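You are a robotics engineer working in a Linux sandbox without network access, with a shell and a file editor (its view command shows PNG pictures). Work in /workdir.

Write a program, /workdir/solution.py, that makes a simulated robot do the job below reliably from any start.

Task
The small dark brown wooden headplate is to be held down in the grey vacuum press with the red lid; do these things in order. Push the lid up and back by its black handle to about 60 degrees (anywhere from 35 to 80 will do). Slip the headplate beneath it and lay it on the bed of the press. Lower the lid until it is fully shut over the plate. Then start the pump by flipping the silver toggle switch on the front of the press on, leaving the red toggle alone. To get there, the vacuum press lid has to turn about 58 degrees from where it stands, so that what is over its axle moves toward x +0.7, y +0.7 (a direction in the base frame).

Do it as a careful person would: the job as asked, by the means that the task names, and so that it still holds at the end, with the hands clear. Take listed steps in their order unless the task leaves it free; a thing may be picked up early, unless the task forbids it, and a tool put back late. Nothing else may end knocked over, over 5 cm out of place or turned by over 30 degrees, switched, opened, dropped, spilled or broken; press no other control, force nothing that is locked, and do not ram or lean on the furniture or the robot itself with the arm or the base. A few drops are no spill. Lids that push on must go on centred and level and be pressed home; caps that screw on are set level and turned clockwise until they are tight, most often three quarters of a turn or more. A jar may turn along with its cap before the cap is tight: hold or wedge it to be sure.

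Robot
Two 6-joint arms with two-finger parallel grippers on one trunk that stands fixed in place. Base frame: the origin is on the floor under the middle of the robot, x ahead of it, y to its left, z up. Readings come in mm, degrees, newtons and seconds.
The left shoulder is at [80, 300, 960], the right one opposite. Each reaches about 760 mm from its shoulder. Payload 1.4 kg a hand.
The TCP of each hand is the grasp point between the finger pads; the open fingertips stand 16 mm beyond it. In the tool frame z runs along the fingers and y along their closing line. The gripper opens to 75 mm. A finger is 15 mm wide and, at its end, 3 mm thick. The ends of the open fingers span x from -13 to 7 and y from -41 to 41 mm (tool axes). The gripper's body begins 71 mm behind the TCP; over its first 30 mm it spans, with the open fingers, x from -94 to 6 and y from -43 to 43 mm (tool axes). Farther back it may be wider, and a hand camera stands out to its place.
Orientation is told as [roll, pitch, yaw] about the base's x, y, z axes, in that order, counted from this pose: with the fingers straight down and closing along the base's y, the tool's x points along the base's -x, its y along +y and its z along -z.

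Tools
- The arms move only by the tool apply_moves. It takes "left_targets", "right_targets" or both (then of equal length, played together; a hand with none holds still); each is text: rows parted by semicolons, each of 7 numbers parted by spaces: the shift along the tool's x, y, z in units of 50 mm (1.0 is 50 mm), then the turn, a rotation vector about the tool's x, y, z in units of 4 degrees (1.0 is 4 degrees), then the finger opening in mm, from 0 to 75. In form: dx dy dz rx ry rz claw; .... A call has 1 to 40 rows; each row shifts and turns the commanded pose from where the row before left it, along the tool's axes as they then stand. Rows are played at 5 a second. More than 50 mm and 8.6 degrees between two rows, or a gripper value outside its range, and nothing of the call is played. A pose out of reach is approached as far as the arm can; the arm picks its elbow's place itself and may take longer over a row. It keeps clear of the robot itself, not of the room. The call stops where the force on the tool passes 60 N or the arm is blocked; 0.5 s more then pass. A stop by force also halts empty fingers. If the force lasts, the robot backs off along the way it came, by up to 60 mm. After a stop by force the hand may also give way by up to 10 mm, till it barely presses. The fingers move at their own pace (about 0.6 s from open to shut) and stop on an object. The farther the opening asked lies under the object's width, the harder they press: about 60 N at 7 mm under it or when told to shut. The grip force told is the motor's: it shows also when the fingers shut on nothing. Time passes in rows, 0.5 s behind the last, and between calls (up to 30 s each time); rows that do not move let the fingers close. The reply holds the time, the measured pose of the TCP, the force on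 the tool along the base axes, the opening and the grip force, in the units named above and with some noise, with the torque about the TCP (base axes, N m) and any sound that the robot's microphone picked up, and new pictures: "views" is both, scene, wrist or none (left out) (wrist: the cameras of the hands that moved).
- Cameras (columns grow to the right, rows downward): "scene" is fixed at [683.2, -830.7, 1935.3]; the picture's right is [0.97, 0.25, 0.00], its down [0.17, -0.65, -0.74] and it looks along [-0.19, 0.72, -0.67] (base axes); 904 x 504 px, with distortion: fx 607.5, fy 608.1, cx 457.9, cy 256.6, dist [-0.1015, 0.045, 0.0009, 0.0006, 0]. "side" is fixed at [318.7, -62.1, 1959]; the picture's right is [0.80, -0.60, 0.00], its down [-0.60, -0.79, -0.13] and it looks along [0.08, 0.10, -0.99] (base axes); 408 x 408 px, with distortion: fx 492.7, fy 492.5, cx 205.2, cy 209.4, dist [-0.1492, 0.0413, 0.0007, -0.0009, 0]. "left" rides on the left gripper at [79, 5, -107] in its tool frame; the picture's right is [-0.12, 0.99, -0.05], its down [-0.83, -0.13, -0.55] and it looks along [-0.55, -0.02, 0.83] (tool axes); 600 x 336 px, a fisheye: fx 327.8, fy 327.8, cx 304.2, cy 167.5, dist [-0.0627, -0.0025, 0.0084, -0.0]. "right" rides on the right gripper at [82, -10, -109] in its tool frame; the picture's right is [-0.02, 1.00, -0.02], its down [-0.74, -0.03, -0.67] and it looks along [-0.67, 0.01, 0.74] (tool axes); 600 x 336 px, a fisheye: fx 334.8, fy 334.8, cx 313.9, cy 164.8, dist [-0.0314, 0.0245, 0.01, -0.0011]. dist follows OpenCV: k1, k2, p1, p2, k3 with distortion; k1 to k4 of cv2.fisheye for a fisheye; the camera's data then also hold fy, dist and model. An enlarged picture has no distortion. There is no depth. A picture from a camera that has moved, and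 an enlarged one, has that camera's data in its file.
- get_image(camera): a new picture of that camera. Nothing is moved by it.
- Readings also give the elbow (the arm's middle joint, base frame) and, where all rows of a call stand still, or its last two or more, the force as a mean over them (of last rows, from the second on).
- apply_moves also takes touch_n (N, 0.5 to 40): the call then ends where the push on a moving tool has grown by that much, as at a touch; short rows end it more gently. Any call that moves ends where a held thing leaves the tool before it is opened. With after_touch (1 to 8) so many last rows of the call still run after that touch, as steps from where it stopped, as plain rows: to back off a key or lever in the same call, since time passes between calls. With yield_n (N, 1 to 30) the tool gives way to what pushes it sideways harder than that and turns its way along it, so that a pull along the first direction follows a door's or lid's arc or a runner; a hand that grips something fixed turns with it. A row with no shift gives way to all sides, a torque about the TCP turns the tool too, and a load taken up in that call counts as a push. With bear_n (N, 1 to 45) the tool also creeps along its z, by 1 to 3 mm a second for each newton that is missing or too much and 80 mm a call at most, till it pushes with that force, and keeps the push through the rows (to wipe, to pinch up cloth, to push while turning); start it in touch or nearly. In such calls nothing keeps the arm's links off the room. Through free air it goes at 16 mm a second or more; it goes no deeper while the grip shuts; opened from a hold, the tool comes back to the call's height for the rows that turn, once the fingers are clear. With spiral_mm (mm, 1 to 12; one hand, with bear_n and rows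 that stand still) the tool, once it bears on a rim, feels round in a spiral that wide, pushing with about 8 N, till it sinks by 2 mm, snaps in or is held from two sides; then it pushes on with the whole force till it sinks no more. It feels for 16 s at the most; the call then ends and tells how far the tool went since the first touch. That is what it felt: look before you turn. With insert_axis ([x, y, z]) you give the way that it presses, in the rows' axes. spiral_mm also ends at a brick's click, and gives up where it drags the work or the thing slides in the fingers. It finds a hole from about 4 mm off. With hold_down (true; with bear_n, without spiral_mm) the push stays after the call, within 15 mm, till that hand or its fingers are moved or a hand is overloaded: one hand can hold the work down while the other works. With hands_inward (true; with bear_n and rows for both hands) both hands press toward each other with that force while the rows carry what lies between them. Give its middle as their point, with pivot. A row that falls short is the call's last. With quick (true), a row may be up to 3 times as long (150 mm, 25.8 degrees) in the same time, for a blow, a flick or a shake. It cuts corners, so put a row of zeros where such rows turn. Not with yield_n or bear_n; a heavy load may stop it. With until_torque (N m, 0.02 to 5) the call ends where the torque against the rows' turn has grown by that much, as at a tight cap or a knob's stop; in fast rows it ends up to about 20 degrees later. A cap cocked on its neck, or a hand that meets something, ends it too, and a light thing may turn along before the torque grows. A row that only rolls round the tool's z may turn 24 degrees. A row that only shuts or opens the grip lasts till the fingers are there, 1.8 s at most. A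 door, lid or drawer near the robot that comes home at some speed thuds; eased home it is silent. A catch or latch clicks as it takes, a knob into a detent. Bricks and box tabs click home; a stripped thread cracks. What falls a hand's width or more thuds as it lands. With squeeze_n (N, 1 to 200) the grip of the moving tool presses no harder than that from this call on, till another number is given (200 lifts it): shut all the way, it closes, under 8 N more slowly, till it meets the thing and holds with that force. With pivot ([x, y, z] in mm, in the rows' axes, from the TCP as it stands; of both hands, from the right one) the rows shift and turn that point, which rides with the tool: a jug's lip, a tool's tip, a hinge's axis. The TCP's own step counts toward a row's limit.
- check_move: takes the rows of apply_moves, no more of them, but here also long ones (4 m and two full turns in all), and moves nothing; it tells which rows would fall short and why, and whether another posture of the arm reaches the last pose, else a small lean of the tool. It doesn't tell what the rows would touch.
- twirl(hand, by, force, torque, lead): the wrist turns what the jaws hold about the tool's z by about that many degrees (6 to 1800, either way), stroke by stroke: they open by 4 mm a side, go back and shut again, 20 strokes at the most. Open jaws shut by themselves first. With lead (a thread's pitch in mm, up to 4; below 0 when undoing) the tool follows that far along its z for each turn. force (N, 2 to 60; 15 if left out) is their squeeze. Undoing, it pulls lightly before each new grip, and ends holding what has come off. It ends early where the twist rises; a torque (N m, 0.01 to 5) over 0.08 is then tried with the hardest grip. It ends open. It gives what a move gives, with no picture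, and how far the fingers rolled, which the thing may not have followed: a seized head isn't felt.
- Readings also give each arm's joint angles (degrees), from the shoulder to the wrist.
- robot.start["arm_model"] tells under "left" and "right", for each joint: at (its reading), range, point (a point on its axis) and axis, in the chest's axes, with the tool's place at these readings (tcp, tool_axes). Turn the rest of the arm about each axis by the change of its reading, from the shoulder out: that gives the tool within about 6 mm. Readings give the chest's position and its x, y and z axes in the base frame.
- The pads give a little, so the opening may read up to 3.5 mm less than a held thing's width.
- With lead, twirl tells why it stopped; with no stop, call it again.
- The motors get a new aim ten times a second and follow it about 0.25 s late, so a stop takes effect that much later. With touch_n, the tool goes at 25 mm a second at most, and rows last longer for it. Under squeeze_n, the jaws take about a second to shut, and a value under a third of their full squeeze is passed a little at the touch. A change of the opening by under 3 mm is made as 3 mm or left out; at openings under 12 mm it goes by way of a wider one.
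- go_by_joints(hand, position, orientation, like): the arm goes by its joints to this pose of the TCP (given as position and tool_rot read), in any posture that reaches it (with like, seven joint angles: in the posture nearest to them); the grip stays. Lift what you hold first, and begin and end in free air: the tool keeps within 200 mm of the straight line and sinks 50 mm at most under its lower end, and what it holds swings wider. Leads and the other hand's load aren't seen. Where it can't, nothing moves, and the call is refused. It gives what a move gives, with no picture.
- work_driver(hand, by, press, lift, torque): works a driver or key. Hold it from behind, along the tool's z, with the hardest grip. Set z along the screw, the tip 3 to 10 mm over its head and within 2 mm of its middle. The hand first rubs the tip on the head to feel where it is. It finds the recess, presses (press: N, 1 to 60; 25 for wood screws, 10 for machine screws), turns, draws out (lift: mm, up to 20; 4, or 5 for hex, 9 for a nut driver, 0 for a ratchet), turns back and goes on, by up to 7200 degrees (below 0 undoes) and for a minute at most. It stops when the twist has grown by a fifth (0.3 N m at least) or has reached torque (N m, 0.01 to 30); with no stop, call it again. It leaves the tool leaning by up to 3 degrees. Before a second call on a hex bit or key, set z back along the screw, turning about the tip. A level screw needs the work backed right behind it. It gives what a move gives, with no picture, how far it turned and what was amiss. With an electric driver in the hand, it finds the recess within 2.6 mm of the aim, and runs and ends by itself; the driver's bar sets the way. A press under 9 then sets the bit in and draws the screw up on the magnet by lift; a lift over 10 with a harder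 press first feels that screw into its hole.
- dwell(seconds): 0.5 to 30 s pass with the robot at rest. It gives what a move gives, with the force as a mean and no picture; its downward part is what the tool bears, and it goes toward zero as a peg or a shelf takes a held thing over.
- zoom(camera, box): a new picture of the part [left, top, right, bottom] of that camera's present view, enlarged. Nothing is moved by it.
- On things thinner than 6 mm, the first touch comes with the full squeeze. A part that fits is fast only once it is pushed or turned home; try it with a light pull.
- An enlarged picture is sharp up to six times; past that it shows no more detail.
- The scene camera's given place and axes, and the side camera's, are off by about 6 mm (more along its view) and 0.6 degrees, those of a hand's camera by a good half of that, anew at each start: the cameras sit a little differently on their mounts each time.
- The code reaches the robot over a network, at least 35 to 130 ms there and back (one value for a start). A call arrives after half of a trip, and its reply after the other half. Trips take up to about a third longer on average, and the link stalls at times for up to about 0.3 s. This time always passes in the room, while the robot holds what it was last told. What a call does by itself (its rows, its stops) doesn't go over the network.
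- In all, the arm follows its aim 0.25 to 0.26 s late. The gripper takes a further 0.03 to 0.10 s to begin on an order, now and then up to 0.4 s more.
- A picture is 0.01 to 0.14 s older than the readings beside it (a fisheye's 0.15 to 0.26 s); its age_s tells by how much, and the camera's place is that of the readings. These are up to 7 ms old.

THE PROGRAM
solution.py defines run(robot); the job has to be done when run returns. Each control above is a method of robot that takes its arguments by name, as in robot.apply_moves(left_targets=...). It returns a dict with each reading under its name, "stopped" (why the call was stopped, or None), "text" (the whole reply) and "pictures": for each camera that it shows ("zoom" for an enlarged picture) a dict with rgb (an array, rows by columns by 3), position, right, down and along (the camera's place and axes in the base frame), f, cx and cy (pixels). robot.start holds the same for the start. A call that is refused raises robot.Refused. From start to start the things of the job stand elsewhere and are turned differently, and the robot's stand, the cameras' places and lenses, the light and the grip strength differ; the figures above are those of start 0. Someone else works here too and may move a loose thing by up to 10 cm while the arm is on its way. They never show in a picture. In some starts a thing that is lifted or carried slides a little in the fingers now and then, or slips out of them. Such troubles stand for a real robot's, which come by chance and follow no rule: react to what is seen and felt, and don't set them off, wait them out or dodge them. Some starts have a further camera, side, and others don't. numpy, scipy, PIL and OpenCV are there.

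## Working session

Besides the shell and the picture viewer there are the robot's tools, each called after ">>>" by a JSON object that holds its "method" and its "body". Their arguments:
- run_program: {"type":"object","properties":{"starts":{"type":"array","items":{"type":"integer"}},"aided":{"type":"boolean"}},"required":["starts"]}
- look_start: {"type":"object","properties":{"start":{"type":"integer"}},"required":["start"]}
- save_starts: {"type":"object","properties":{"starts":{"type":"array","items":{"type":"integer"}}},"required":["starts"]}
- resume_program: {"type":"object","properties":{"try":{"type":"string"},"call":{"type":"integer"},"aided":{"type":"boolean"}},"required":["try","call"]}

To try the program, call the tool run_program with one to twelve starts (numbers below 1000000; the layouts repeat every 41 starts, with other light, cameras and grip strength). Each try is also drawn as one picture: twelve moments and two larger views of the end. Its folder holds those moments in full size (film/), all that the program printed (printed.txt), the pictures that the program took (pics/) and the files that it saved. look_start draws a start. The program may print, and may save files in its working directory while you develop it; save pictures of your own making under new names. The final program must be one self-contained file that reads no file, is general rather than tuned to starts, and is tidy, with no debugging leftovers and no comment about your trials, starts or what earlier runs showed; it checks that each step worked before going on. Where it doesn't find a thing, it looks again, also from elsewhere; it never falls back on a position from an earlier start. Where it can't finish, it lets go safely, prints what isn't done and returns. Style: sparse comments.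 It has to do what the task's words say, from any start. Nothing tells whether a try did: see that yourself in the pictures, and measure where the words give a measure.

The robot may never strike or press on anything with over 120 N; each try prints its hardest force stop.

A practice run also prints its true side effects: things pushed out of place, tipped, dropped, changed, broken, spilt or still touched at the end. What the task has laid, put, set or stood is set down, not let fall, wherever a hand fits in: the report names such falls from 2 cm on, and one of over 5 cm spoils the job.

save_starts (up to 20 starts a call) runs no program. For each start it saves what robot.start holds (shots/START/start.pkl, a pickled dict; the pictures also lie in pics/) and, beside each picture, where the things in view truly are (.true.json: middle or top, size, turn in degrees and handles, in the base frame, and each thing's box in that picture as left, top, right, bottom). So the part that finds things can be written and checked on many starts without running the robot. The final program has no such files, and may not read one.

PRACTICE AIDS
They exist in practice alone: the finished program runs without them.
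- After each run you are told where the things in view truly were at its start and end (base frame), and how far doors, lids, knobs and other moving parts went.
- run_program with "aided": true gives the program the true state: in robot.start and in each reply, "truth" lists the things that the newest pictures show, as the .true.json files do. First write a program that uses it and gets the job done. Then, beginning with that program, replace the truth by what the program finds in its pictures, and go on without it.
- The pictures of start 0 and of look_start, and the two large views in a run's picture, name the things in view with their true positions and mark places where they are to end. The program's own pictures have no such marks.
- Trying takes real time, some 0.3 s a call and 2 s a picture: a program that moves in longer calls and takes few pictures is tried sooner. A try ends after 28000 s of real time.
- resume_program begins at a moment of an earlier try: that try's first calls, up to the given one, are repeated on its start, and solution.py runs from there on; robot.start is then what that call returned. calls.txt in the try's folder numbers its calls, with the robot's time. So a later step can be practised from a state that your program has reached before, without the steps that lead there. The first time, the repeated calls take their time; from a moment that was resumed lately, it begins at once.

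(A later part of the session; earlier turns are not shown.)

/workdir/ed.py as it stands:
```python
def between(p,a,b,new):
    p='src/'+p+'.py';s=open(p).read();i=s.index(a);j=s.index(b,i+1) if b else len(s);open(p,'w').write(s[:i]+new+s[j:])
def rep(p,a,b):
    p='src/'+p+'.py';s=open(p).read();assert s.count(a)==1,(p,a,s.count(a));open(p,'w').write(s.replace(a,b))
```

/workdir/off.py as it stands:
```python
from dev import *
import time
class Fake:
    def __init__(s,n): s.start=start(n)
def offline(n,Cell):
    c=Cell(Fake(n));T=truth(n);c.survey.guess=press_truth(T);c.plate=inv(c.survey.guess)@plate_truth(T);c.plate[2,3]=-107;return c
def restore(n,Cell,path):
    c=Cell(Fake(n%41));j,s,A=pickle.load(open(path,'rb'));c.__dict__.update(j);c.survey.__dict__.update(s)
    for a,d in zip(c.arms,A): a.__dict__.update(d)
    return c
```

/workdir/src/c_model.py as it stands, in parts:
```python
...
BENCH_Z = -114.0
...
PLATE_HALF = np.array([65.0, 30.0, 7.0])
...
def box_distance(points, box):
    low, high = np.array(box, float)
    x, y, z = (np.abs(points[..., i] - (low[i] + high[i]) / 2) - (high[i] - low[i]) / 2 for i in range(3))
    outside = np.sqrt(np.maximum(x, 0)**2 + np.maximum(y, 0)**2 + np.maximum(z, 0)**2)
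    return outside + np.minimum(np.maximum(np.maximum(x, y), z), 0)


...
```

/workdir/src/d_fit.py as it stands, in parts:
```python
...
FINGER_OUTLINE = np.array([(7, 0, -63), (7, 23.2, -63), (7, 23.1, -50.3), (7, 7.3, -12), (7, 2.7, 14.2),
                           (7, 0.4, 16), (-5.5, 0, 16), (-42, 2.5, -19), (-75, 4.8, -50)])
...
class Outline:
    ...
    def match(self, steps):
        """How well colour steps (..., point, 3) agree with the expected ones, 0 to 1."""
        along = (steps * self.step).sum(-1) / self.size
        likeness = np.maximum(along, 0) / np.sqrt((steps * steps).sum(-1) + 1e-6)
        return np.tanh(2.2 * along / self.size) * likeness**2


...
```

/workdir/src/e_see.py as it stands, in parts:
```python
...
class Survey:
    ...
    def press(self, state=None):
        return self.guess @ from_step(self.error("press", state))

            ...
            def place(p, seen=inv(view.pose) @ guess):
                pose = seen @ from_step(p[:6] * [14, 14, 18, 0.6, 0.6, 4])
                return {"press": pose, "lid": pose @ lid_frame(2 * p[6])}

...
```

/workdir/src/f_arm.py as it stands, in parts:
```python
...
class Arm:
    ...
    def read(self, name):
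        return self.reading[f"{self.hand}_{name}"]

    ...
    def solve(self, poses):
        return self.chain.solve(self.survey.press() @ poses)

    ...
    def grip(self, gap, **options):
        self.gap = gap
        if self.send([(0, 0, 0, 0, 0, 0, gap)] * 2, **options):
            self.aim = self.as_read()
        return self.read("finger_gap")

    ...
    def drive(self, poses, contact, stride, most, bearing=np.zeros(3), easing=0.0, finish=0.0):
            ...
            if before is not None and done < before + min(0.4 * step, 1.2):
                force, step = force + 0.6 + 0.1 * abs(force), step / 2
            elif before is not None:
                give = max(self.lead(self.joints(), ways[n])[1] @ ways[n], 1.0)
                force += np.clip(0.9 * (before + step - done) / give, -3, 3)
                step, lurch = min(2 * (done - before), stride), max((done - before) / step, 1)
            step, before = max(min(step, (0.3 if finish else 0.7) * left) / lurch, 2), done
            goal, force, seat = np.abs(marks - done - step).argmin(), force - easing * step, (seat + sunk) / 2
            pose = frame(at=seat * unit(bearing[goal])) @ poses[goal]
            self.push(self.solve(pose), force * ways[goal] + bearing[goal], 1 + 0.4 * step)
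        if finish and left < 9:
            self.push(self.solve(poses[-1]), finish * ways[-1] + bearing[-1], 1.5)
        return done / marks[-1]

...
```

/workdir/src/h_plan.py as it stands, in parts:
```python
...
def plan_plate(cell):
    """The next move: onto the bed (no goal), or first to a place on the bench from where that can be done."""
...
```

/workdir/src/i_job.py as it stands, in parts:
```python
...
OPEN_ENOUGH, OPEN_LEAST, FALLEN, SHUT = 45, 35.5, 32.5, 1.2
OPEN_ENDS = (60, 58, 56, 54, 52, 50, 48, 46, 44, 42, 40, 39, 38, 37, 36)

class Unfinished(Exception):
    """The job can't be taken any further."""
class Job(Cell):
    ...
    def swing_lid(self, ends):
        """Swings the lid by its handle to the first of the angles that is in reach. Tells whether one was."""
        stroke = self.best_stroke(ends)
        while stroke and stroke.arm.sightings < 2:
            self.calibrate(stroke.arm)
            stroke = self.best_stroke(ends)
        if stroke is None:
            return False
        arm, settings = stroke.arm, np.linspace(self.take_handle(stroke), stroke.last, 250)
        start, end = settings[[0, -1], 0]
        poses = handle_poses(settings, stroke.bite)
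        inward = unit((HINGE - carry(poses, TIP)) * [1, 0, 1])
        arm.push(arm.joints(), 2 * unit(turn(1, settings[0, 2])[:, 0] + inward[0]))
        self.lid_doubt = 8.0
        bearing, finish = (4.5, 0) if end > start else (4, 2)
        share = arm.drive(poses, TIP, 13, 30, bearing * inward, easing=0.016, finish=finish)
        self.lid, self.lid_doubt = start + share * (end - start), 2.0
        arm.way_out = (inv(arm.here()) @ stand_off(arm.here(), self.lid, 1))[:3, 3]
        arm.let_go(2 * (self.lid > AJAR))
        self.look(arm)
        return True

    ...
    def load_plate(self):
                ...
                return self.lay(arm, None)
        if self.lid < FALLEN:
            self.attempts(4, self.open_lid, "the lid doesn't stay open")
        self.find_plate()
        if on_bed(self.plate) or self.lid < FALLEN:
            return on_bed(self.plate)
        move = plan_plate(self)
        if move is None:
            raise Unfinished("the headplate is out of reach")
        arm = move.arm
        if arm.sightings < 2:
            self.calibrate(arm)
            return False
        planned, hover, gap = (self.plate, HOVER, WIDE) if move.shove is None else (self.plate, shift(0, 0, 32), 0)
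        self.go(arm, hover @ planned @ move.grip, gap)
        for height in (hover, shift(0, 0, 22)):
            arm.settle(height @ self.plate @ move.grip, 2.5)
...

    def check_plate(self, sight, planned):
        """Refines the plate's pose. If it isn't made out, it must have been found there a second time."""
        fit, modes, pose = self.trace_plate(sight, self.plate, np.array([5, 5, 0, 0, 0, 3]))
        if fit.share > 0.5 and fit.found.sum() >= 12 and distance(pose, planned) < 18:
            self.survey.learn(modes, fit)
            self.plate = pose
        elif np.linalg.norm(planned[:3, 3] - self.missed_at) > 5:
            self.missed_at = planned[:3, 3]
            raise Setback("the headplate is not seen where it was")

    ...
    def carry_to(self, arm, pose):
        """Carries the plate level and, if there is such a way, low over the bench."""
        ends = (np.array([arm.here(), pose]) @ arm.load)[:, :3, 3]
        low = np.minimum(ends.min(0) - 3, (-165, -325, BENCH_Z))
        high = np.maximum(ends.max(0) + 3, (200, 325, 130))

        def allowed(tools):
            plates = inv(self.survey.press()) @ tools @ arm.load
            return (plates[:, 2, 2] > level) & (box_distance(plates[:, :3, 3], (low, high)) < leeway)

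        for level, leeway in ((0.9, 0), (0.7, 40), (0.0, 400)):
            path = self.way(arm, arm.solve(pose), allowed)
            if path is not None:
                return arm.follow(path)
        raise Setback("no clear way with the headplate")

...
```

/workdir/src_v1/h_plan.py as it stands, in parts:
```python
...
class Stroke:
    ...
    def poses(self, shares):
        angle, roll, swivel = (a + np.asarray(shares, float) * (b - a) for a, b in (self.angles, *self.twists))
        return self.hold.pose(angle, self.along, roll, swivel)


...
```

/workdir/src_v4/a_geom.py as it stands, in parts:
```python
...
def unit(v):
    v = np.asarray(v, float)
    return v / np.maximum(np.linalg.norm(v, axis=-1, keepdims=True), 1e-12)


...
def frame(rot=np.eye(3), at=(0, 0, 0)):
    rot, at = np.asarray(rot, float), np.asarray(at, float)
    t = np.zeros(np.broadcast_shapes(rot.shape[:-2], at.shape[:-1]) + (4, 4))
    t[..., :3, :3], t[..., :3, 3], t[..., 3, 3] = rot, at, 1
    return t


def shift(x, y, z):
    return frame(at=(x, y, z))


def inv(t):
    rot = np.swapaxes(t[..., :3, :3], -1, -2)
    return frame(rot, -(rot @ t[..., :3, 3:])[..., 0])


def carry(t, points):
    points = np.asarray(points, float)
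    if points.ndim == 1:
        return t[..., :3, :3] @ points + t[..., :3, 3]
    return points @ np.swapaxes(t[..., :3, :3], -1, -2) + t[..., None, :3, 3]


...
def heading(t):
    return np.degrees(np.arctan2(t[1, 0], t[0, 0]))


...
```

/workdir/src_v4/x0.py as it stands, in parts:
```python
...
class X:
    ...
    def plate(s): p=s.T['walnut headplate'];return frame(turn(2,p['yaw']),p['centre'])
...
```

```bash
cd /workdir && head -40 src/y4.py; cat build.py; ls runs/025_start45/*.pkl runs/023_start22/*.pkl runs/024_start16/*.pkl runs/024_start21/*.pkl runs/023_start28/*.pkl
```

```text
def _run(robot):
    job=Job(robot);job.find_press();job.survey_lid();job.raise_hands();job.find_plate()
    arm=min(job.arms,key=lambda a:np.linalg.norm(carry(job.survey.press(),job.plate[:3,3])-a.chain.base));job.calibrate(arm)
    def pl():
        p=_S['T']['walnut headplate'];return inv(_S['P'])@frame(turn(2,p['yaw']),p['centre'])
    def find(gap,rolls,pitches,way):
        yaw, pitch, roll = grid(range(-120, 121, 10), pitches, rolls)
        rot = turn(2, yaw) @ turn(1, 90 + pitch) @ turn(2, roll)
        tips = carry(frame(rot), [(x, y, 15.5) for x in (-5.5, 7) for y in (-2, 2)])
        lowest = tips[np.arange(len(tips)), tips[..., 2].argmin(1)]
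        poses = frame(rot, carry(job.plate, (0,0,7)) - lowest)
        space = job.space(arm, 0, slack=14, spare=[LITTER_BOX])
        stages = [(space, up @ frame(at=share * way) @ poses, 10) for share in (0, 1) for up in (np.eye(4), HOVER)]
        cost, n = choose(arm, 0*yaw, stages)
        return None if n is None else poses[n]
    k=0
    for rolls,pitches,N in (((0,),(41,45,49),6),((30,-30),(41,),6),((30,-30),(41,),15),((10,-10),(41,45),6),((60,-60),(35,41),6),((90,-90),(35,41),6),((30,-30),(57,),6),((90,-90),(65,),6),((0,),(80,),6)):
      try:
        job.look('side',(0,120,-50),290);job.plate=was=flat(pl());way=np.array([-25.,0,0])*(1 if was[0,3]>-10 else -1)
        pose=find(0,rolls,pitches,way)
        if pose is None: print(rolls,pitches,'none');continue
        job.go(arm,HOVER@pose,0);arm.settle(HOVER@pose,3);job.look(arm)
        arm.way_out = HOVER[:3, 3] @ pose[:3, :3]
        arm.settle(shift(0, 0, 5) @ pose);arm.line(pose);arm.push(arm.solve(pose), -N * EZ);a=arm.here()
        arm.drive(frame(at=np.linspace(0,way,30)) @ pose, 15 * EZ, 20, 25, bearing=-N * EZ);b=arm.here();F=np.array(arm.read('ft_force'))@job.survey.press()[:3,:3]
        arm.let_go();job.look(arm);job.look('side',(0,120,-50),290)
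        print(rolls,pitches,N,'up',pose[2,:3],'finger',(b-a)[:2,3],'plate',(pl()-was)[:2,3],'F',F)
      except Setback as e: print(e);job.back_off()
import sys,re
out=[]
for f in sys.argv[1:]:
    t=''.join(l for l in open('src/'+f+'.py') if not l.rstrip().endswith('# build'))
    out.append(t.strip('\n')+'\n')
open('solution.py','w').write('\n\n'.join(out))
runs/023_start22/s066.pkl
runs/023_start22/s106.pkl
runs/023_start22/s117.pkl
runs/023_start22/s159.pkl
runs/023_start22/s193.pkl
runs/023_start22/s284.pkl
runs/023_start28/s065.pkl
runs/023_start28/s085.pkl
runs/023_start28/s135.pkl
runs/023_start28/s186.pkl
runs/023_start28/s227.pkl
runs/023_start28/s262.pkl
runs/023_start28/s377.pkl
runs/024_start16/s065.pkl
runs/024_start16/s098.pkl
runs/024_start16/s143.pkl
runs/024_start16/s178.pkl
runs/024_start21/s064.pkl
runs/024_start21/s101.pkl
runs/024_start21/s204.pkl
runs/025_start45/s054.pkl
runs/025_start45/s112.pkl
runs/025_start45/s159.pkl
runs/025_start45/s305.pkl
```

```bash
cd /workdir && cat > t58.py <<'EOF'
import re,glob
for f in sorted(glob.glob('runs/*/dbg.txt')):
    L=open(f).read().split('\n');t0=None;last=None;n=0;was=''
    for l in L:
        m=re.match(r' *\d+ +([\d.]+) +grip \(0,\) (\S+)',l)
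        if m and float(m[2])>50: t0=float(m[1]);n+=1;was=last
        p=re.search(r'pl (\[.*?\] \S+)\]',l)
        if p: last=p[1]
        if 'grip (75' in l: t0=None
        if t0 and 'BACK_OFF' in l and re.search(r' (-10[678]|[678])\. ?\]',last): print(f[5:-8],'grip',n,'after %.1f s'%(float(l.split()[1])-t0),was,'->',last);t0=None
EOF
python t58.py; ls runs | wc -l
```

```text
012_start2 grip 1 after 4.6 s [-116.9  271.6 -107. ] 128 -> [-117.3  287.7 -107. ] 139
012_start2 grip 2 after 4.8 s [-117.3  287.7 -107. ] 139 -> [-120.8  293.1 -107. ] 129
013_start18 grip 2 after 2.8 s [-102.1  266.9 -108. ] 160 -> [-108.2  263.1 -108. ] 159
025_start11 grip 2 after 3.1 s [-102.5  275.2 -107. ] -7 -> [-110.1  279.9 -107. ] -13
025_start51 grip 1 after 21.7 s [  61.7  261.7 -107. ] -172 -> [ -55.5  320.1 -107. ] -154
88
```

```bash
cd /workdir && cat > e1.py <<'EOF'
from ed import *
rep('f_arm','''            pose = frame(at=seat * unit(bearing[goal])) @ poses[goal]
''','''            pose = frame(at=seat * unit(bearing[goal])) @ poses[goal]
            if finish:
                self.trim = self.trim * (1 - step / 150)
''')
rep('i_job','(4.5, 0) if end > start else (4, 2)','(4.5, 0) if end > start else (5.5, 2)')
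rep('i_job','''            raise Unfinished("the headplate is out of reach")''','''            raise (Unfinished if self.again(self.plate) else Setback)("the headplate is out of reach")''')
rep('i_job','''        elif np.linalg.norm(planned[:3, 3] - self.missed_at) > 5:
            self.missed_at = planned[:3, 3]
''','''        elif not self.again(planned):
''')
rep('i_job','''    def check_plate(self''','''    def again(self, plate):
        """Notes a trouble with the plate, and tells whether the last one was at the same place."""
        before, self.missed_at = self.missed_at, plate[:3, 3]
        return np.linalg.norm(self.missed_at - before) < 5

    def check_plate(self''')
between('i_job','''        low = np.minimum(ends.min(0) - 3''','''            path = self.way(arm, arm.solve(pose), allowed)''','''
        def allowed(tools):
            plates = inv(self.survey.press()) @ tools @ arm.load
            return (plates[:, 2, 2] > level) & (box_distance(plates[:, :3, 3], (low, high)) < 0)

        for level, leeway in ((0.9, 0), (0.9, 35), (0.7, 75), (0.0, 400)):
            low = np.minimum(ends.min(0) - 8, CARRY_BOX[0] - leeway)
            high = np.maximum(ends.max(0) + 8, CARRY_BOX[1] + leeway)
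''')
rep('i_job','''OPEN_ENDS = (''','''CARRY_BOX = np.array([(-125, -295, BENCH_Z), (200, 295, 100)])
OPEN_ENDS = (''')
EOF
python e1.py; cat t18.py; cat > t59.py <<'EOF'
import re,glob,numpy as np
for f in sorted(glob.glob('runs/*/dbg.txt')):
    last=None;busy=False
    for l in open(f):
        p=re.search(r'pl \[(.*?)\] (\S+)\]',l)
        if 'grip (0,) 5' in l or 'grip (0,) 6' in l or (' push ' in l and busy is None): break
        if 'LOAD_PLATE' in l: busy=None
        if p:
            q=np.array(p[1].split(),float)
            if last is not None and np.linalg.norm(q-last)>20: print(f[5:-8],last,q,np.linalg.norm(q-last).round(),p[2],l[:30])
            last=q
EOF
python t59.py
```

```text
from off import *
from h_plan import *
LID={4:40,8:40,20:49,23:49,24:49,1:49}
for s in map(int,sys.argv[1:]):
    c=offline(s,Cell);o=[s];c.lid=LID.get(s,53)
    for i in range(7):
        t=time.time();m=plan_plate(c)
        if m is None: o+=['NONE'];break
        o+=['|',round(m.cost,1),m.arm.hand[0],('shove' if carry(m.grip,FINGER_OUTLINE[2:8])[:,2].min()<5.5 else 'DRAG')+' p%.0f %s'%(np.degrees(np.arcsin(-m.grip[2,2])),m.shove[:2].round()) if m.shove is not None else 'lean %.0f'%np.degrees(np.arccos(-m.grip[2,2])),'t%.1f'%(time.time()-t)]
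        if m.goal is None: o+=[(plan_laying(c,m.arm,m.grip)[1]@inv(m.grip))[:3,3].round()];break
        o+=[(m.goal-c.plate)[:2,3].round(),round(heading(inv(c.plate)@m.goal))];c.plate=m.goal
    print(*o,flush=True)
009_start12 [ -24.7  279.8 -107. ] [  34.8  277.1 -107. ] 60.0 -173  75 132.6   travel right [-62.
009_start12 [  44.8  277.  -107. ] [ 44.1 273.9 -50. ] 57.0 -172 111 207.4   load [-0.9 -0.1  1
009_start12 [ 44.1 273.9 -50. ] [-15.1   6.6  43. ] 289.0 -179 112 215.3   travel right [-51.
011_start0 [ -78.1  280.4 -107. ] [-81.9 283.7 -74. ] 33.0 126  85 142.9   load [-1.  -0.1  0
011_start0 [-81.9 283.7 -74. ] [-14.9  32.9  65. ] 294.0 159  87 157.7   travel left [-35.6
021_start133 [  14.2  254.4 -107. ] [ -44.4  247.9 -107. ] 59.0 -175  17  40.8   travel right [  8.
021_start133 [ -44.4  247.9 -107. ] [ -83.1  242.6 -107. ] 39.0 -175  20  42.8   look right lid -0.
021_start92 [  14.2  254.4 -107. ] [ -34.1  264.2 -107. ] 49.0 -176  16  38.8   travel right [  7.
023_start14 [  32.5  288.8 -107. ] [  91.8  283.7 -107. ] 60.0 -172  72 159.5   travel right [-18.
025_start19 [  25.3  269.3 -107. ] [ -41.4  276.6 -107. ] 67.0 37  67 137.9   travel left [ 23.3
```

```bash
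cd /workdir && cat > t60.py <<'EOF'
from off import *
from h_plan import *
from multiprocessing import Pool
LID={4:40,8:40,20:49,23:49,24:49,1:49}
def work(a):
    s,dx=a
    c=offline(s,Cell);c.lid=LID.get(s,53);c.plate=shift(dx,0,0)@c.plate;o=[s,dx,c.plate[:2,3].round(),round(heading(c.plate))]
    deep=(np.abs(c.plate[:3,:3])@PLATE_HALF)[0]
    if c.plate[0,3]+deep>198 or c.plate[0,3]<-165: return
    for i in range(7):
        t=time.time();m=plan_plate(c)
        if m is None: o+=['NONE'];break
        o+=['|',round(m.cost,1),m.arm.hand[0],('shove' if carry(m.grip,FINGER_OUTLINE[2:8])[:,2].min()<5.5 else 'DRAG')+' p%.0f'%(np.degrees(np.arcsin(-m.grip[2,2]))) if m.shove is not None else '']
        if m.goal is None: break
        o+=[(m.goal-c.plate)[:2,3].round()];c.plate=m.goal
    print(*o,flush=True)
if __name__=='__main__':
    Pool(2).map(work,[(s,dx) for dx in eval(sys.argv[1]) for s in eval(sys.argv[2])],1)
EOF
export OMP_NUM_THREADS=1; timeout 570 python t60.py "(60,95,-70)" "range(30)" > t60.out; wc -l t60.out; grep "NONE\|DRAG\|shove" t60.out | sed 's/  */ /g' | cut -c1-200
```

```text
55 t60.out
1 60 [ 73. 249.] 13 | 17.4 l shove p45 [-157. 31.] | 0.8 l 
4 60 [152. 275.] -101 | 26.5 l shove p35 [-79. 15.] | 8.1 l [-149. 1.] | -0.0 r 
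10 60 [ 73. 254.] -174 | 20.1 r shove p40 [22. 12.] | 4.0 r 
14 60 [ 93. 289.] -172 | 25.0 r shove p30 [-12. -22.] | 6.3 r 
13 60 [ 22. 261.] 175 | 52.9 r shove p25 [-16. -19.] | 32.7 r DRAG p50 [-24. 6.] | 8.4 r 
18 60 [ 35. 267.] 85 | 25.5 r shove p35 [-159. 14.] | 6.9 l [-0. -2.] | 0.0 r 
17 60 [ 57. 276.] -111 | 34.5 r shove p30 [-119. 19.] | 19.9 r shove p56 [-80. -4.] | 4.4 r 
21 60 [ 33. 263.] 153 | 18.6 r DRAG p56 [-67. 20.] | 1.0 r 
23 60 [ 76. 312.] 8 | 31.7 l DRAG p25 [-96. -30.] | 3.0 r 
22 60 [ 89. 276.] -98 | 40.3 r shove p30 [-45. 6.] | 28.2 r shove p30 [-120. -8.] | 7.6 l [-25. 4.] | 0.0 r 
1 95 [108. 249.] 13 | 19.8 l shove p50 [-157. 31.] | 2.8 l 
10 95 [108. 254.] -174 | 27.0 r shove p35 [-12. 22.] | 3.2 r 
13 95 [ 57. 261.] 175 NONE
14 95 [128. 289.] -172 | 37.7 r DRAG p25 [-55. 2.] | 5.4 r 
18 95 [ 70. 267.] 85 | 27.7 r shove p30 [-159. 14.] | 7.2 l [-10. -2.] | 0.0 r 
17 95 [ 92. 276.] -111 | 41.5 r shove p30 [-44. 7.] | 32.8 r shove p35 [-120. -6.] | 26.2 r shove p56 [-44. 7.] | 9.1 r [-9. -6.] | 0.0 r 
19 95 [120. 269.] 37 | 24.5 l shove p56 [-39. 22.] | 7.3 l [-156. 1.] | 0.0 r 
20 95 [ 14. 294.] 8 | 27.0 l DRAG p50 [-40. 1.] | 3.4 r 
21 95 [ 68. 263.] 153 | 29.4 r DRAG p50 [-45. -3.] | 5.7 r 
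23 95 [111. 312.] 8 | 41.1 l shove p30 [-21. -40.] | 40.3 l DRAG p25 [-100. 4.] | 6.7 r 
22 95 [124. 276.] -98 | 53.7 r DRAG p25 [-31. 4.] | 41.1 r shove p30 [-45. 6.] | 28.1 r shove p30 [-160. -11.] | 6.9 l [10. 2.] | 0.0 r 
```

```bash
cd /workdir && ./mk z_dbg && python -c "import ast;ast.parse(open('solution.py').read())"
```

```text
(no output)
```

>>> {"method": "run_program", "body": {"starts": [82,84,85,87,89,94,102,45], "aided": true}}

```text
start 82: the program ran to its end; ended at 395 s after 219 calls; force stops 0; side effects: none; picture: runs/027_start82/film.png
truly, at the start (base frame, mm): vacuum press lid middle [633.0, 39.0, 1002.0], turned to -0.0 degrees (shut 0.0, open 95.0); walnut headplate middle [398.0, 194.0, 864.0], turned 167.0 degrees; vacuum press bed top [635.0, 40.0, 971.0], turned -48.0 degrees; vacuum press pump switch middle [438.0, 39.0, 902.0], turned to -0.0 degrees (shut 0.0, open 50.0); vacuum press vent valve middle [491.0, -21.0, 902.0], turned to -0.0 degrees (shut 0.0, open 50.0); vacuum press diaphragm middle [635.0, 40.0, 996.0], slid to -0.0 (shut 0.0, open 20.0)
truly, at the end (base frame, mm): vacuum press lid middle [633.0, 39.0, 1002.0], turned to 0.0 degrees (shut 0.0, open 95.0); walnut headplate middle [610.0, 66.0, 978.0], turned -159.0 degrees; vacuum press bed top [635.0, 40.0, 971.0], turned -48.0 degrees; vacuum press pump switch middle [438.0, 39.0, 917.0], turned to 50.0 degrees (shut 0.0, open 50.0); vacuum press vent valve middle [491.0, -21.0, 902.0], turned to -0.0 degrees (shut 0.0, open 50.0)
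truly, parts that move: vacuum press lid turns from 0 (shut) to 95 (open) degrees: -0 at the start, -0 to 52.9 on the way, 0 at the end; vacuum press pump switch turns from 0 (shut) to 50 (open) degrees: -0 at the start, -0 to 50 on the way, 50 at the end; vacuum press vent valve turns from 0 (shut) to 50 (open) degrees: -0 at the start, -0 to -0 on the way, -0 at the end; vacuum press diaphragm slides from 0 (shut) to 20 (open) mm: -0 at the start, -0 to -0 on the way, -0 at the end
Trying again: the headplate slipped.
Done: the headplate is in the shut press and the pump is on.

start 84: the program ran to its end; ended at 460 s after 256 calls; force stops 0; side effects: none; picture: runs/027_start84/film.png
truly, at the start (base frame, mm): vacuum press lid middle [595.0, -138.0, 998.0], turned to -0.0 degrees (shut 0.0, open 95.0); walnut headplate middle [453.0, 121.0, 860.0], turned 134.0 degrees; vacuum press bed top [596.0, -138.0, 967.0], turned -84.0 degrees; vacuum press pump switch middle [436.0, -24.0, 898.0], turned to -0.0 degrees (shut 0.0, open 50.0); vacuum press vent valve middle [444.0, -104.0, 898.0], turned to -0.0 degrees (shut 0.0, open 50.0); vacuum press diaphragm middle [596.0, -138.0, 992.0], slid to -0.0 (shut 0.0, open 20.0)
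truly, at the end (base frame, mm): vacuum press lid middle [595.0, -138.0, 998.0], turned to 0.0 degrees (shut 0.0, open 95.0); walnut headplate middle [587.0, -126.0, 974.0], turned 155.0 degrees; vacuum press bed top [596.0, -138.0, 967.0], turned -84.0 degrees; vacuum press pump switch middle [436.0, -24.0, 912.0], turned to 50.0 degrees (shut 0.0, open 50.0); vacuum press vent valve middle [444.0, -104.0, 898.0], turned to -0.0 degrees (shut 0.0, open 50.0); vacuum press diaphragm middle [596.0, -138.0, 983.0], slid to 8.5 (shut 0.0, open 20.0)
truly, parts that move: vacuum press lid turns from 0 (shut) to 95 (open) degrees: -0 at the start, -0 to 56 on the way, 0 at the end; vacuum press pump switch turns from 0 (shut) to 50 (open) degrees: -0 at the start, -0 to 50 on the way, 50 at the end; vacuum press vent valve turns from 0 (shut) to 50 (open) degrees: -0 at the start, -0 to -0 on the way, -0 at the end; vacuum press diaphragm slides from 0 (shut) to 20 (open) mm: -0 at the start, -0 to 8.5 on the way, 8.5 at the end
Done: the headplate is in the shut press and the pump is on.

start 85: the program ran to its end; ended at 417 s after 262 calls; force stops 0; side effects: none; picture: runs/027_start85/film.png
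truly, at the start (base frame, mm): vacuum press lid middle [655.0, 324.0, 997.0], turned to -0.0 degrees (shut 0.0, open 95.0); walnut headplate middle [476.0, 532.0, 859.0], turned 12.0 degrees; vacuum press bed top [656.0, 325.0, 966.0], turned -38.0 degrees; vacuum press pump switch middle [462.0, 289.0, 896.0], turned to -0.0 degrees (shut 0.0, open 50.0); vacuum press vent valve middle [525.0, 240.0, 896.0], turned to -0.0 degrees (shut 0.0, open 50.0); vacuum press diaphragm middle [656.0, 325.0, 990.0], slid to -0.0 (shut 0.0, open 20.0)
truly, at the end (base frame, mm): vacuum press lid middle [655.0, 324.0, 997.0], turned to 0.0 degrees (shut 0.0, open 95.0); walnut headplate middle [660.0, 319.0, 973.0], turned 42.0 degrees; vacuum press bed top [656.0, 325.0, 966.0], turned -38.0 degrees; vacuum press pump switch middle [462.0, 289.0, 911.0], turned to 50.0 degrees (shut 0.0, open 50.0); vacuum press vent valve middle [525.0, 240.0, 896.0], turned to -0.0 degrees (shut 0.0, open 50.0)
truly, parts that move: vacuum press lid turns from 0 (shut) to 95 (open) degrees: -0 at the start, -0 to 54.2 on the way, 0 at the end; vacuum press pump switch turns from 0 (shut) to 50 (open) degrees: -0 at the start, -0 to 50 on the way, 50 at the end; vacuum press vent valve turns from 0 (shut) to 50 (open) degrees: -0 at the start, -0 to -0 on the way, -0 at the end; vacuum press diaphragm slides from 0 (shut) to 20 (open) mm: -0 at the start, -0 to 8.5 on the way, 8.5 at the end
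Trying again: the left hand slipped off.
Trying again: the lid has moved.
Done: the headplate is in the shut press and the pump is on.

start 87: the program ran to its end; ended at 359 s after 192 calls; force stops 0; side effects: none; picture: runs/027_start87/film.png
truly, at the start (base frame, mm): vacuum press lid middle [382.0, 661.0, 1003.0], turned to -0.0 degrees (shut 0.0, open 95.0); walnut headplate middle [86.0, 705.0, 865.0], turned -51.0 degrees; vacuum press bed top [382.0, 663.0, 972.0], turned 0.0 degrees; vacuum press pump switch middle [251.0, 515.0, 903.0], turned to -0.0 degrees (shut 0.0, open 50.0); vacuum press vent valve middle [331.0, 515.0, 903.0], turned to -0.0 degrees (shut 0.0, open 50.0)
truly, at the end (base frame, mm): vacuum press lid middle [382.0, 661.0, 1003.0], turned to 0.0 degrees (shut 0.0, open 95.0); walnut headplate middle [386.0, 644.0, 979.0], turned -90.0 degrees; vacuum press bed top [382.0, 663.0, 972.0], turned 0.0 degrees; vacuum press pump switch middle [251.0, 515.0, 918.0], turned to 50.0 degrees (shut 0.0, open 50.0); vacuum press vent valve middle [331.0, 515.0, 903.0], turned to -0.0 degrees (shut 0.0, open 50.0)
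truly, parts that move: vacuum press lid turns from 0 (shut) to 95 (open) degrees: -0 at the start, -0 to 58.8 on the way, 0 at the end; vacuum press pump switch turns from 0 (shut) to 50 (open) degrees: -0 at the start, -0 to 50 on the way, 50 at the end; vacuum press vent valve turns from 0 (shut) to 50 (open) degrees: -0 at the start, -0 to -0 on the way, -0 at the end; vacuum press diaphragm slides from 0 (shut) to 20 (open) mm: -0 at the start, -0 to -0 on the way, -0 at the end
Done: the headplate is in the shut press and the pump is on.

start 89: the program ran to its end; ended at 346 s after 193 calls; force stops 0; side effects: none; picture: runs/027_start89/film.png
truly, at the start (base frame, mm): vacuum press lid middle [655.0, -132.0, 996.0], turned to -0.0 degrees (shut 0.0, open 95.0); walnut headplate middle [551.0, 184.0, 858.0], turned -146.0 degrees; vacuum press bed top [657.0, -132.0, 965.0], turned -87.0 degrees; vacuum press pump switch middle [502.0, -11.0, 896.0], turned to -0.0 degrees (shut 0.0, open 50.0); vacuum press vent valve middle [507.0, -91.0, 896.0], turned to -0.0 degrees (shut 0.0, open 50.0); vacuum press diaphragm middle [657.0, -132.0, 990.0], slid to -0.0 (shut 0.0, open 20.0)
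truly, at the end (base frame, mm): vacuum press lid middle [655.0, -132.0, 996.0], turned to 0.0 degrees (shut 0.0, open 95.0); walnut headplate middle [668.0, -130.0, 972.0], turned -175.0 degrees; vacuum press bed top [657.0, -132.0, 965.0], turned -87.0 degrees; vacuum press pump switch middle [502.0, -11.0, 911.0], turned to 50.0 degrees (shut 0.0, open 50.0); vacuum press vent valve middle [507.0, -91.0, 896.0], turned to -0.0 degrees (shut 0.0, open 50.0); vacuum press diaphragm middle [657.0, -132.0, 981.0], slid to 8.5 (shut 0.0, open 20.0)
truly, parts that move: vacuum press lid turns from 0 (shut) to 95 (open) degrees: -0 at the start, -0 to 50.3 on the way, 0 at the end; vacuum press pump switch turns from 0 (shut) to 50 (open) degrees: -0 at the start, -0 to 50 on the way, 50 at the end; vacuum press vent valve turns from 0 (shut) to 50 (open) degrees: -0 at the start, -0 to -0 on the way, -0 at the end; vacuum press diaphragm slides from 0 (shut) to 20 (open) mm: -0 at the start, -0 to 8.5 on the way, 8.5 at the end
Done: the headplate is in the shut press and the pump is on.

start 94: the program ran to its end; ended at 350 s after 185 calls; force stops 0; side effects: none; picture: runs/027_start94/film.png
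truly, at the start (base frame, mm): vacuum press lid middle [609.0, -380.0, 1011.0], turned to -0.0 degrees (shut 0.0, open 95.0); walnut headplate middle [611.0, -99.0, 873.0], turned -178.0 degrees; vacuum press bed top [610.0, -380.0, 980.0], turned -95.0 degrees; vacuum press pump switch middle [475.0, -237.0, 911.0], turned to -0.0 degrees (shut 0.0, open 50.0); vacuum press vent valve middle [468.0, -317.0, 911.0], turned to -0.0 degrees (shut 0.0, open 50.0)
truly, at the end (base frame, mm): vacuum press lid middle [609.0, -380.0, 1011.0], turned to 0.0 degrees (shut 0.0, open 95.0); walnut headplate middle [613.0, -381.0, 987.0], turned 176.0 degrees; vacuum press bed top [610.0, -380.0, 980.0], turned -95.0 degrees; vacuum press pump switch middle [475.0, -237.0, 926.0], turned to 50.0 degrees (shut 0.0, open 50.0); vacuum press vent valve middle [468.0, -317.0, 911.0], turned to -0.0 degrees (shut 0.0, open 50.0)
truly, parts that move: vacuum press lid turns from 0 (shut) to 95 (open) degrees: -0 at the start, -0 to 54.3 on the way, 0 at the end; vacuum press pump switch turns from 0 (shut) to 50 (open) degrees: -0 at the start, -0 to 50 on the way, 50 at the end; vacuum press vent valve turns from 0 (shut) to 50 (open) degrees: -0 at the start, -0 to -0 on the way, -0 at the end; vacuum press diaphragm slides from 0 (shut) to 20 (open) mm: -0 at the start, -0 to -0 on the way, -0 at the end
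Done: the headplate is in the shut press and the pump is on.

start 102: the program ran to its end; ended at 372 s after 215 calls; force stops 0; side effects: none; picture: runs/027_start102/film.png
truly, at the start (base frame, mm): vacuum press lid middle [726.0, -267.0, 1000.0], turned to -0.0 degrees (shut 0.0, open 95.0); walnut headplate middle [627.0, 20.0, 862.0], turned 12.0 degrees; vacuum press bed top [728.0, -267.0, 969.0], turned -86.0 degrees; vacuum press pump switch middle [571.0, -148.0, 900.0], turned to -0.0 degrees (shut 0.0, open 50.0); vacuum press vent valve middle [577.0, -228.0, 900.0], turned to -0.0 degrees (shut 0.0, open 50.0); vacuum press diaphragm middle [728.0, -267.0, 994.0], slid to -0.0 (shut 0.0, open 20.0)
truly, at the end (base frame, mm): vacuum press lid middle [726.0, -267.0, 1000.0], turned to 0.0 degrees (shut 0.0, open 95.0); walnut headplate middle [719.0, -269.0, 976.0], turned 4.0 degrees; vacuum press bed top [728.0, -267.0, 969.0], turned -86.0 degrees; vacuum press pump switch middle [571.0, -148.0, 915.0], turned to 50.0 degrees (shut 0.0, open 50.0); vacuum press vent valve middle [577.0, -228.0, 900.0], turned to -0.0 degrees (shut 0.0, open 50.0)
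truly, parts that move: vacuum press lid turns from 0 (shut) to 95 (open) degrees: -0 at the start, -0 to 49.5 on the way, 0 at the end; vacuum press pump switch turns from 0 (shut) to 50 (open) degrees: -0 at the start, -0 to 50 on the way, 50 at the end; vacuum press vent valve turns from 0 (shut) to 50 (open) degrees: -0 at the start, -0 to -0 on the way, -0 at the end; vacuum press diaphragm slides from 0 (shut) to 20 (open) mm: -0 at the start, -0 to 8.5 on the way, 8.5 at the end
Done: the headplate is in the shut press and the pump is on.

start 45: the program ran to its end; ended at 514 s after 271 calls; force stops 0; side effects: none; picture: runs/027_start45/film.png
truly, at the start (base frame, mm): vacuum press lid middle [768.0, 1.0, 1001.0], turned to -0.0 degrees (shut 0.0, open 95.0); walnut headplate middle [668.0, 274.0, 863.0], turned -62.0 degrees; vacuum press bed top [770.0, 2.0, 970.0], turned -51.0 degrees; vacuum press pump switch middle [573.0, 10.0, 901.0], turned to -0.0 degrees (shut 0.0, open 50.0); vacuum press vent valve middle [624.0, -52.0, 901.0], turned to -0.0 degrees (shut 0.0, open 50.0)
truly, at the end (base frame, mm): vacuum press lid middle [768.0, 1.0, 1001.0], turned to 0.0 degrees (shut 0.0, open 95.0); walnut headplate middle [725.0, 36.0, 977.0], turned 40.0 degrees; vacuum press bed top [770.0, 2.0, 970.0], turned -51.0 degrees; vacuum press pump switch middle [573.0, 10.0, 915.0], turned to 50.0 degrees (shut 0.0, open 50.0)
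truly, parts that move: vacuum press lid turns from 0 (shut) to 95 (open) degrees: -0 at the start, -0 to 39.6 on the way, 0 at the end; vacuum press pump switch turns from 0 (shut) to 50 (open) degrees: -0 at the start, -0 to 50 on the way, 50 at the end; vacuum press vent valve turns from 0 (shut) to 50 (open) degrees: -0 at the start, -0 to -0 on the way, -0 at the end; vacuum press diaphragm slides from 0 (shut) to 20 (open) mm: -0 at the start, -0 to -0 on the way, -0 at the end
Done: the headplate is in the shut press and the pump is on.
```

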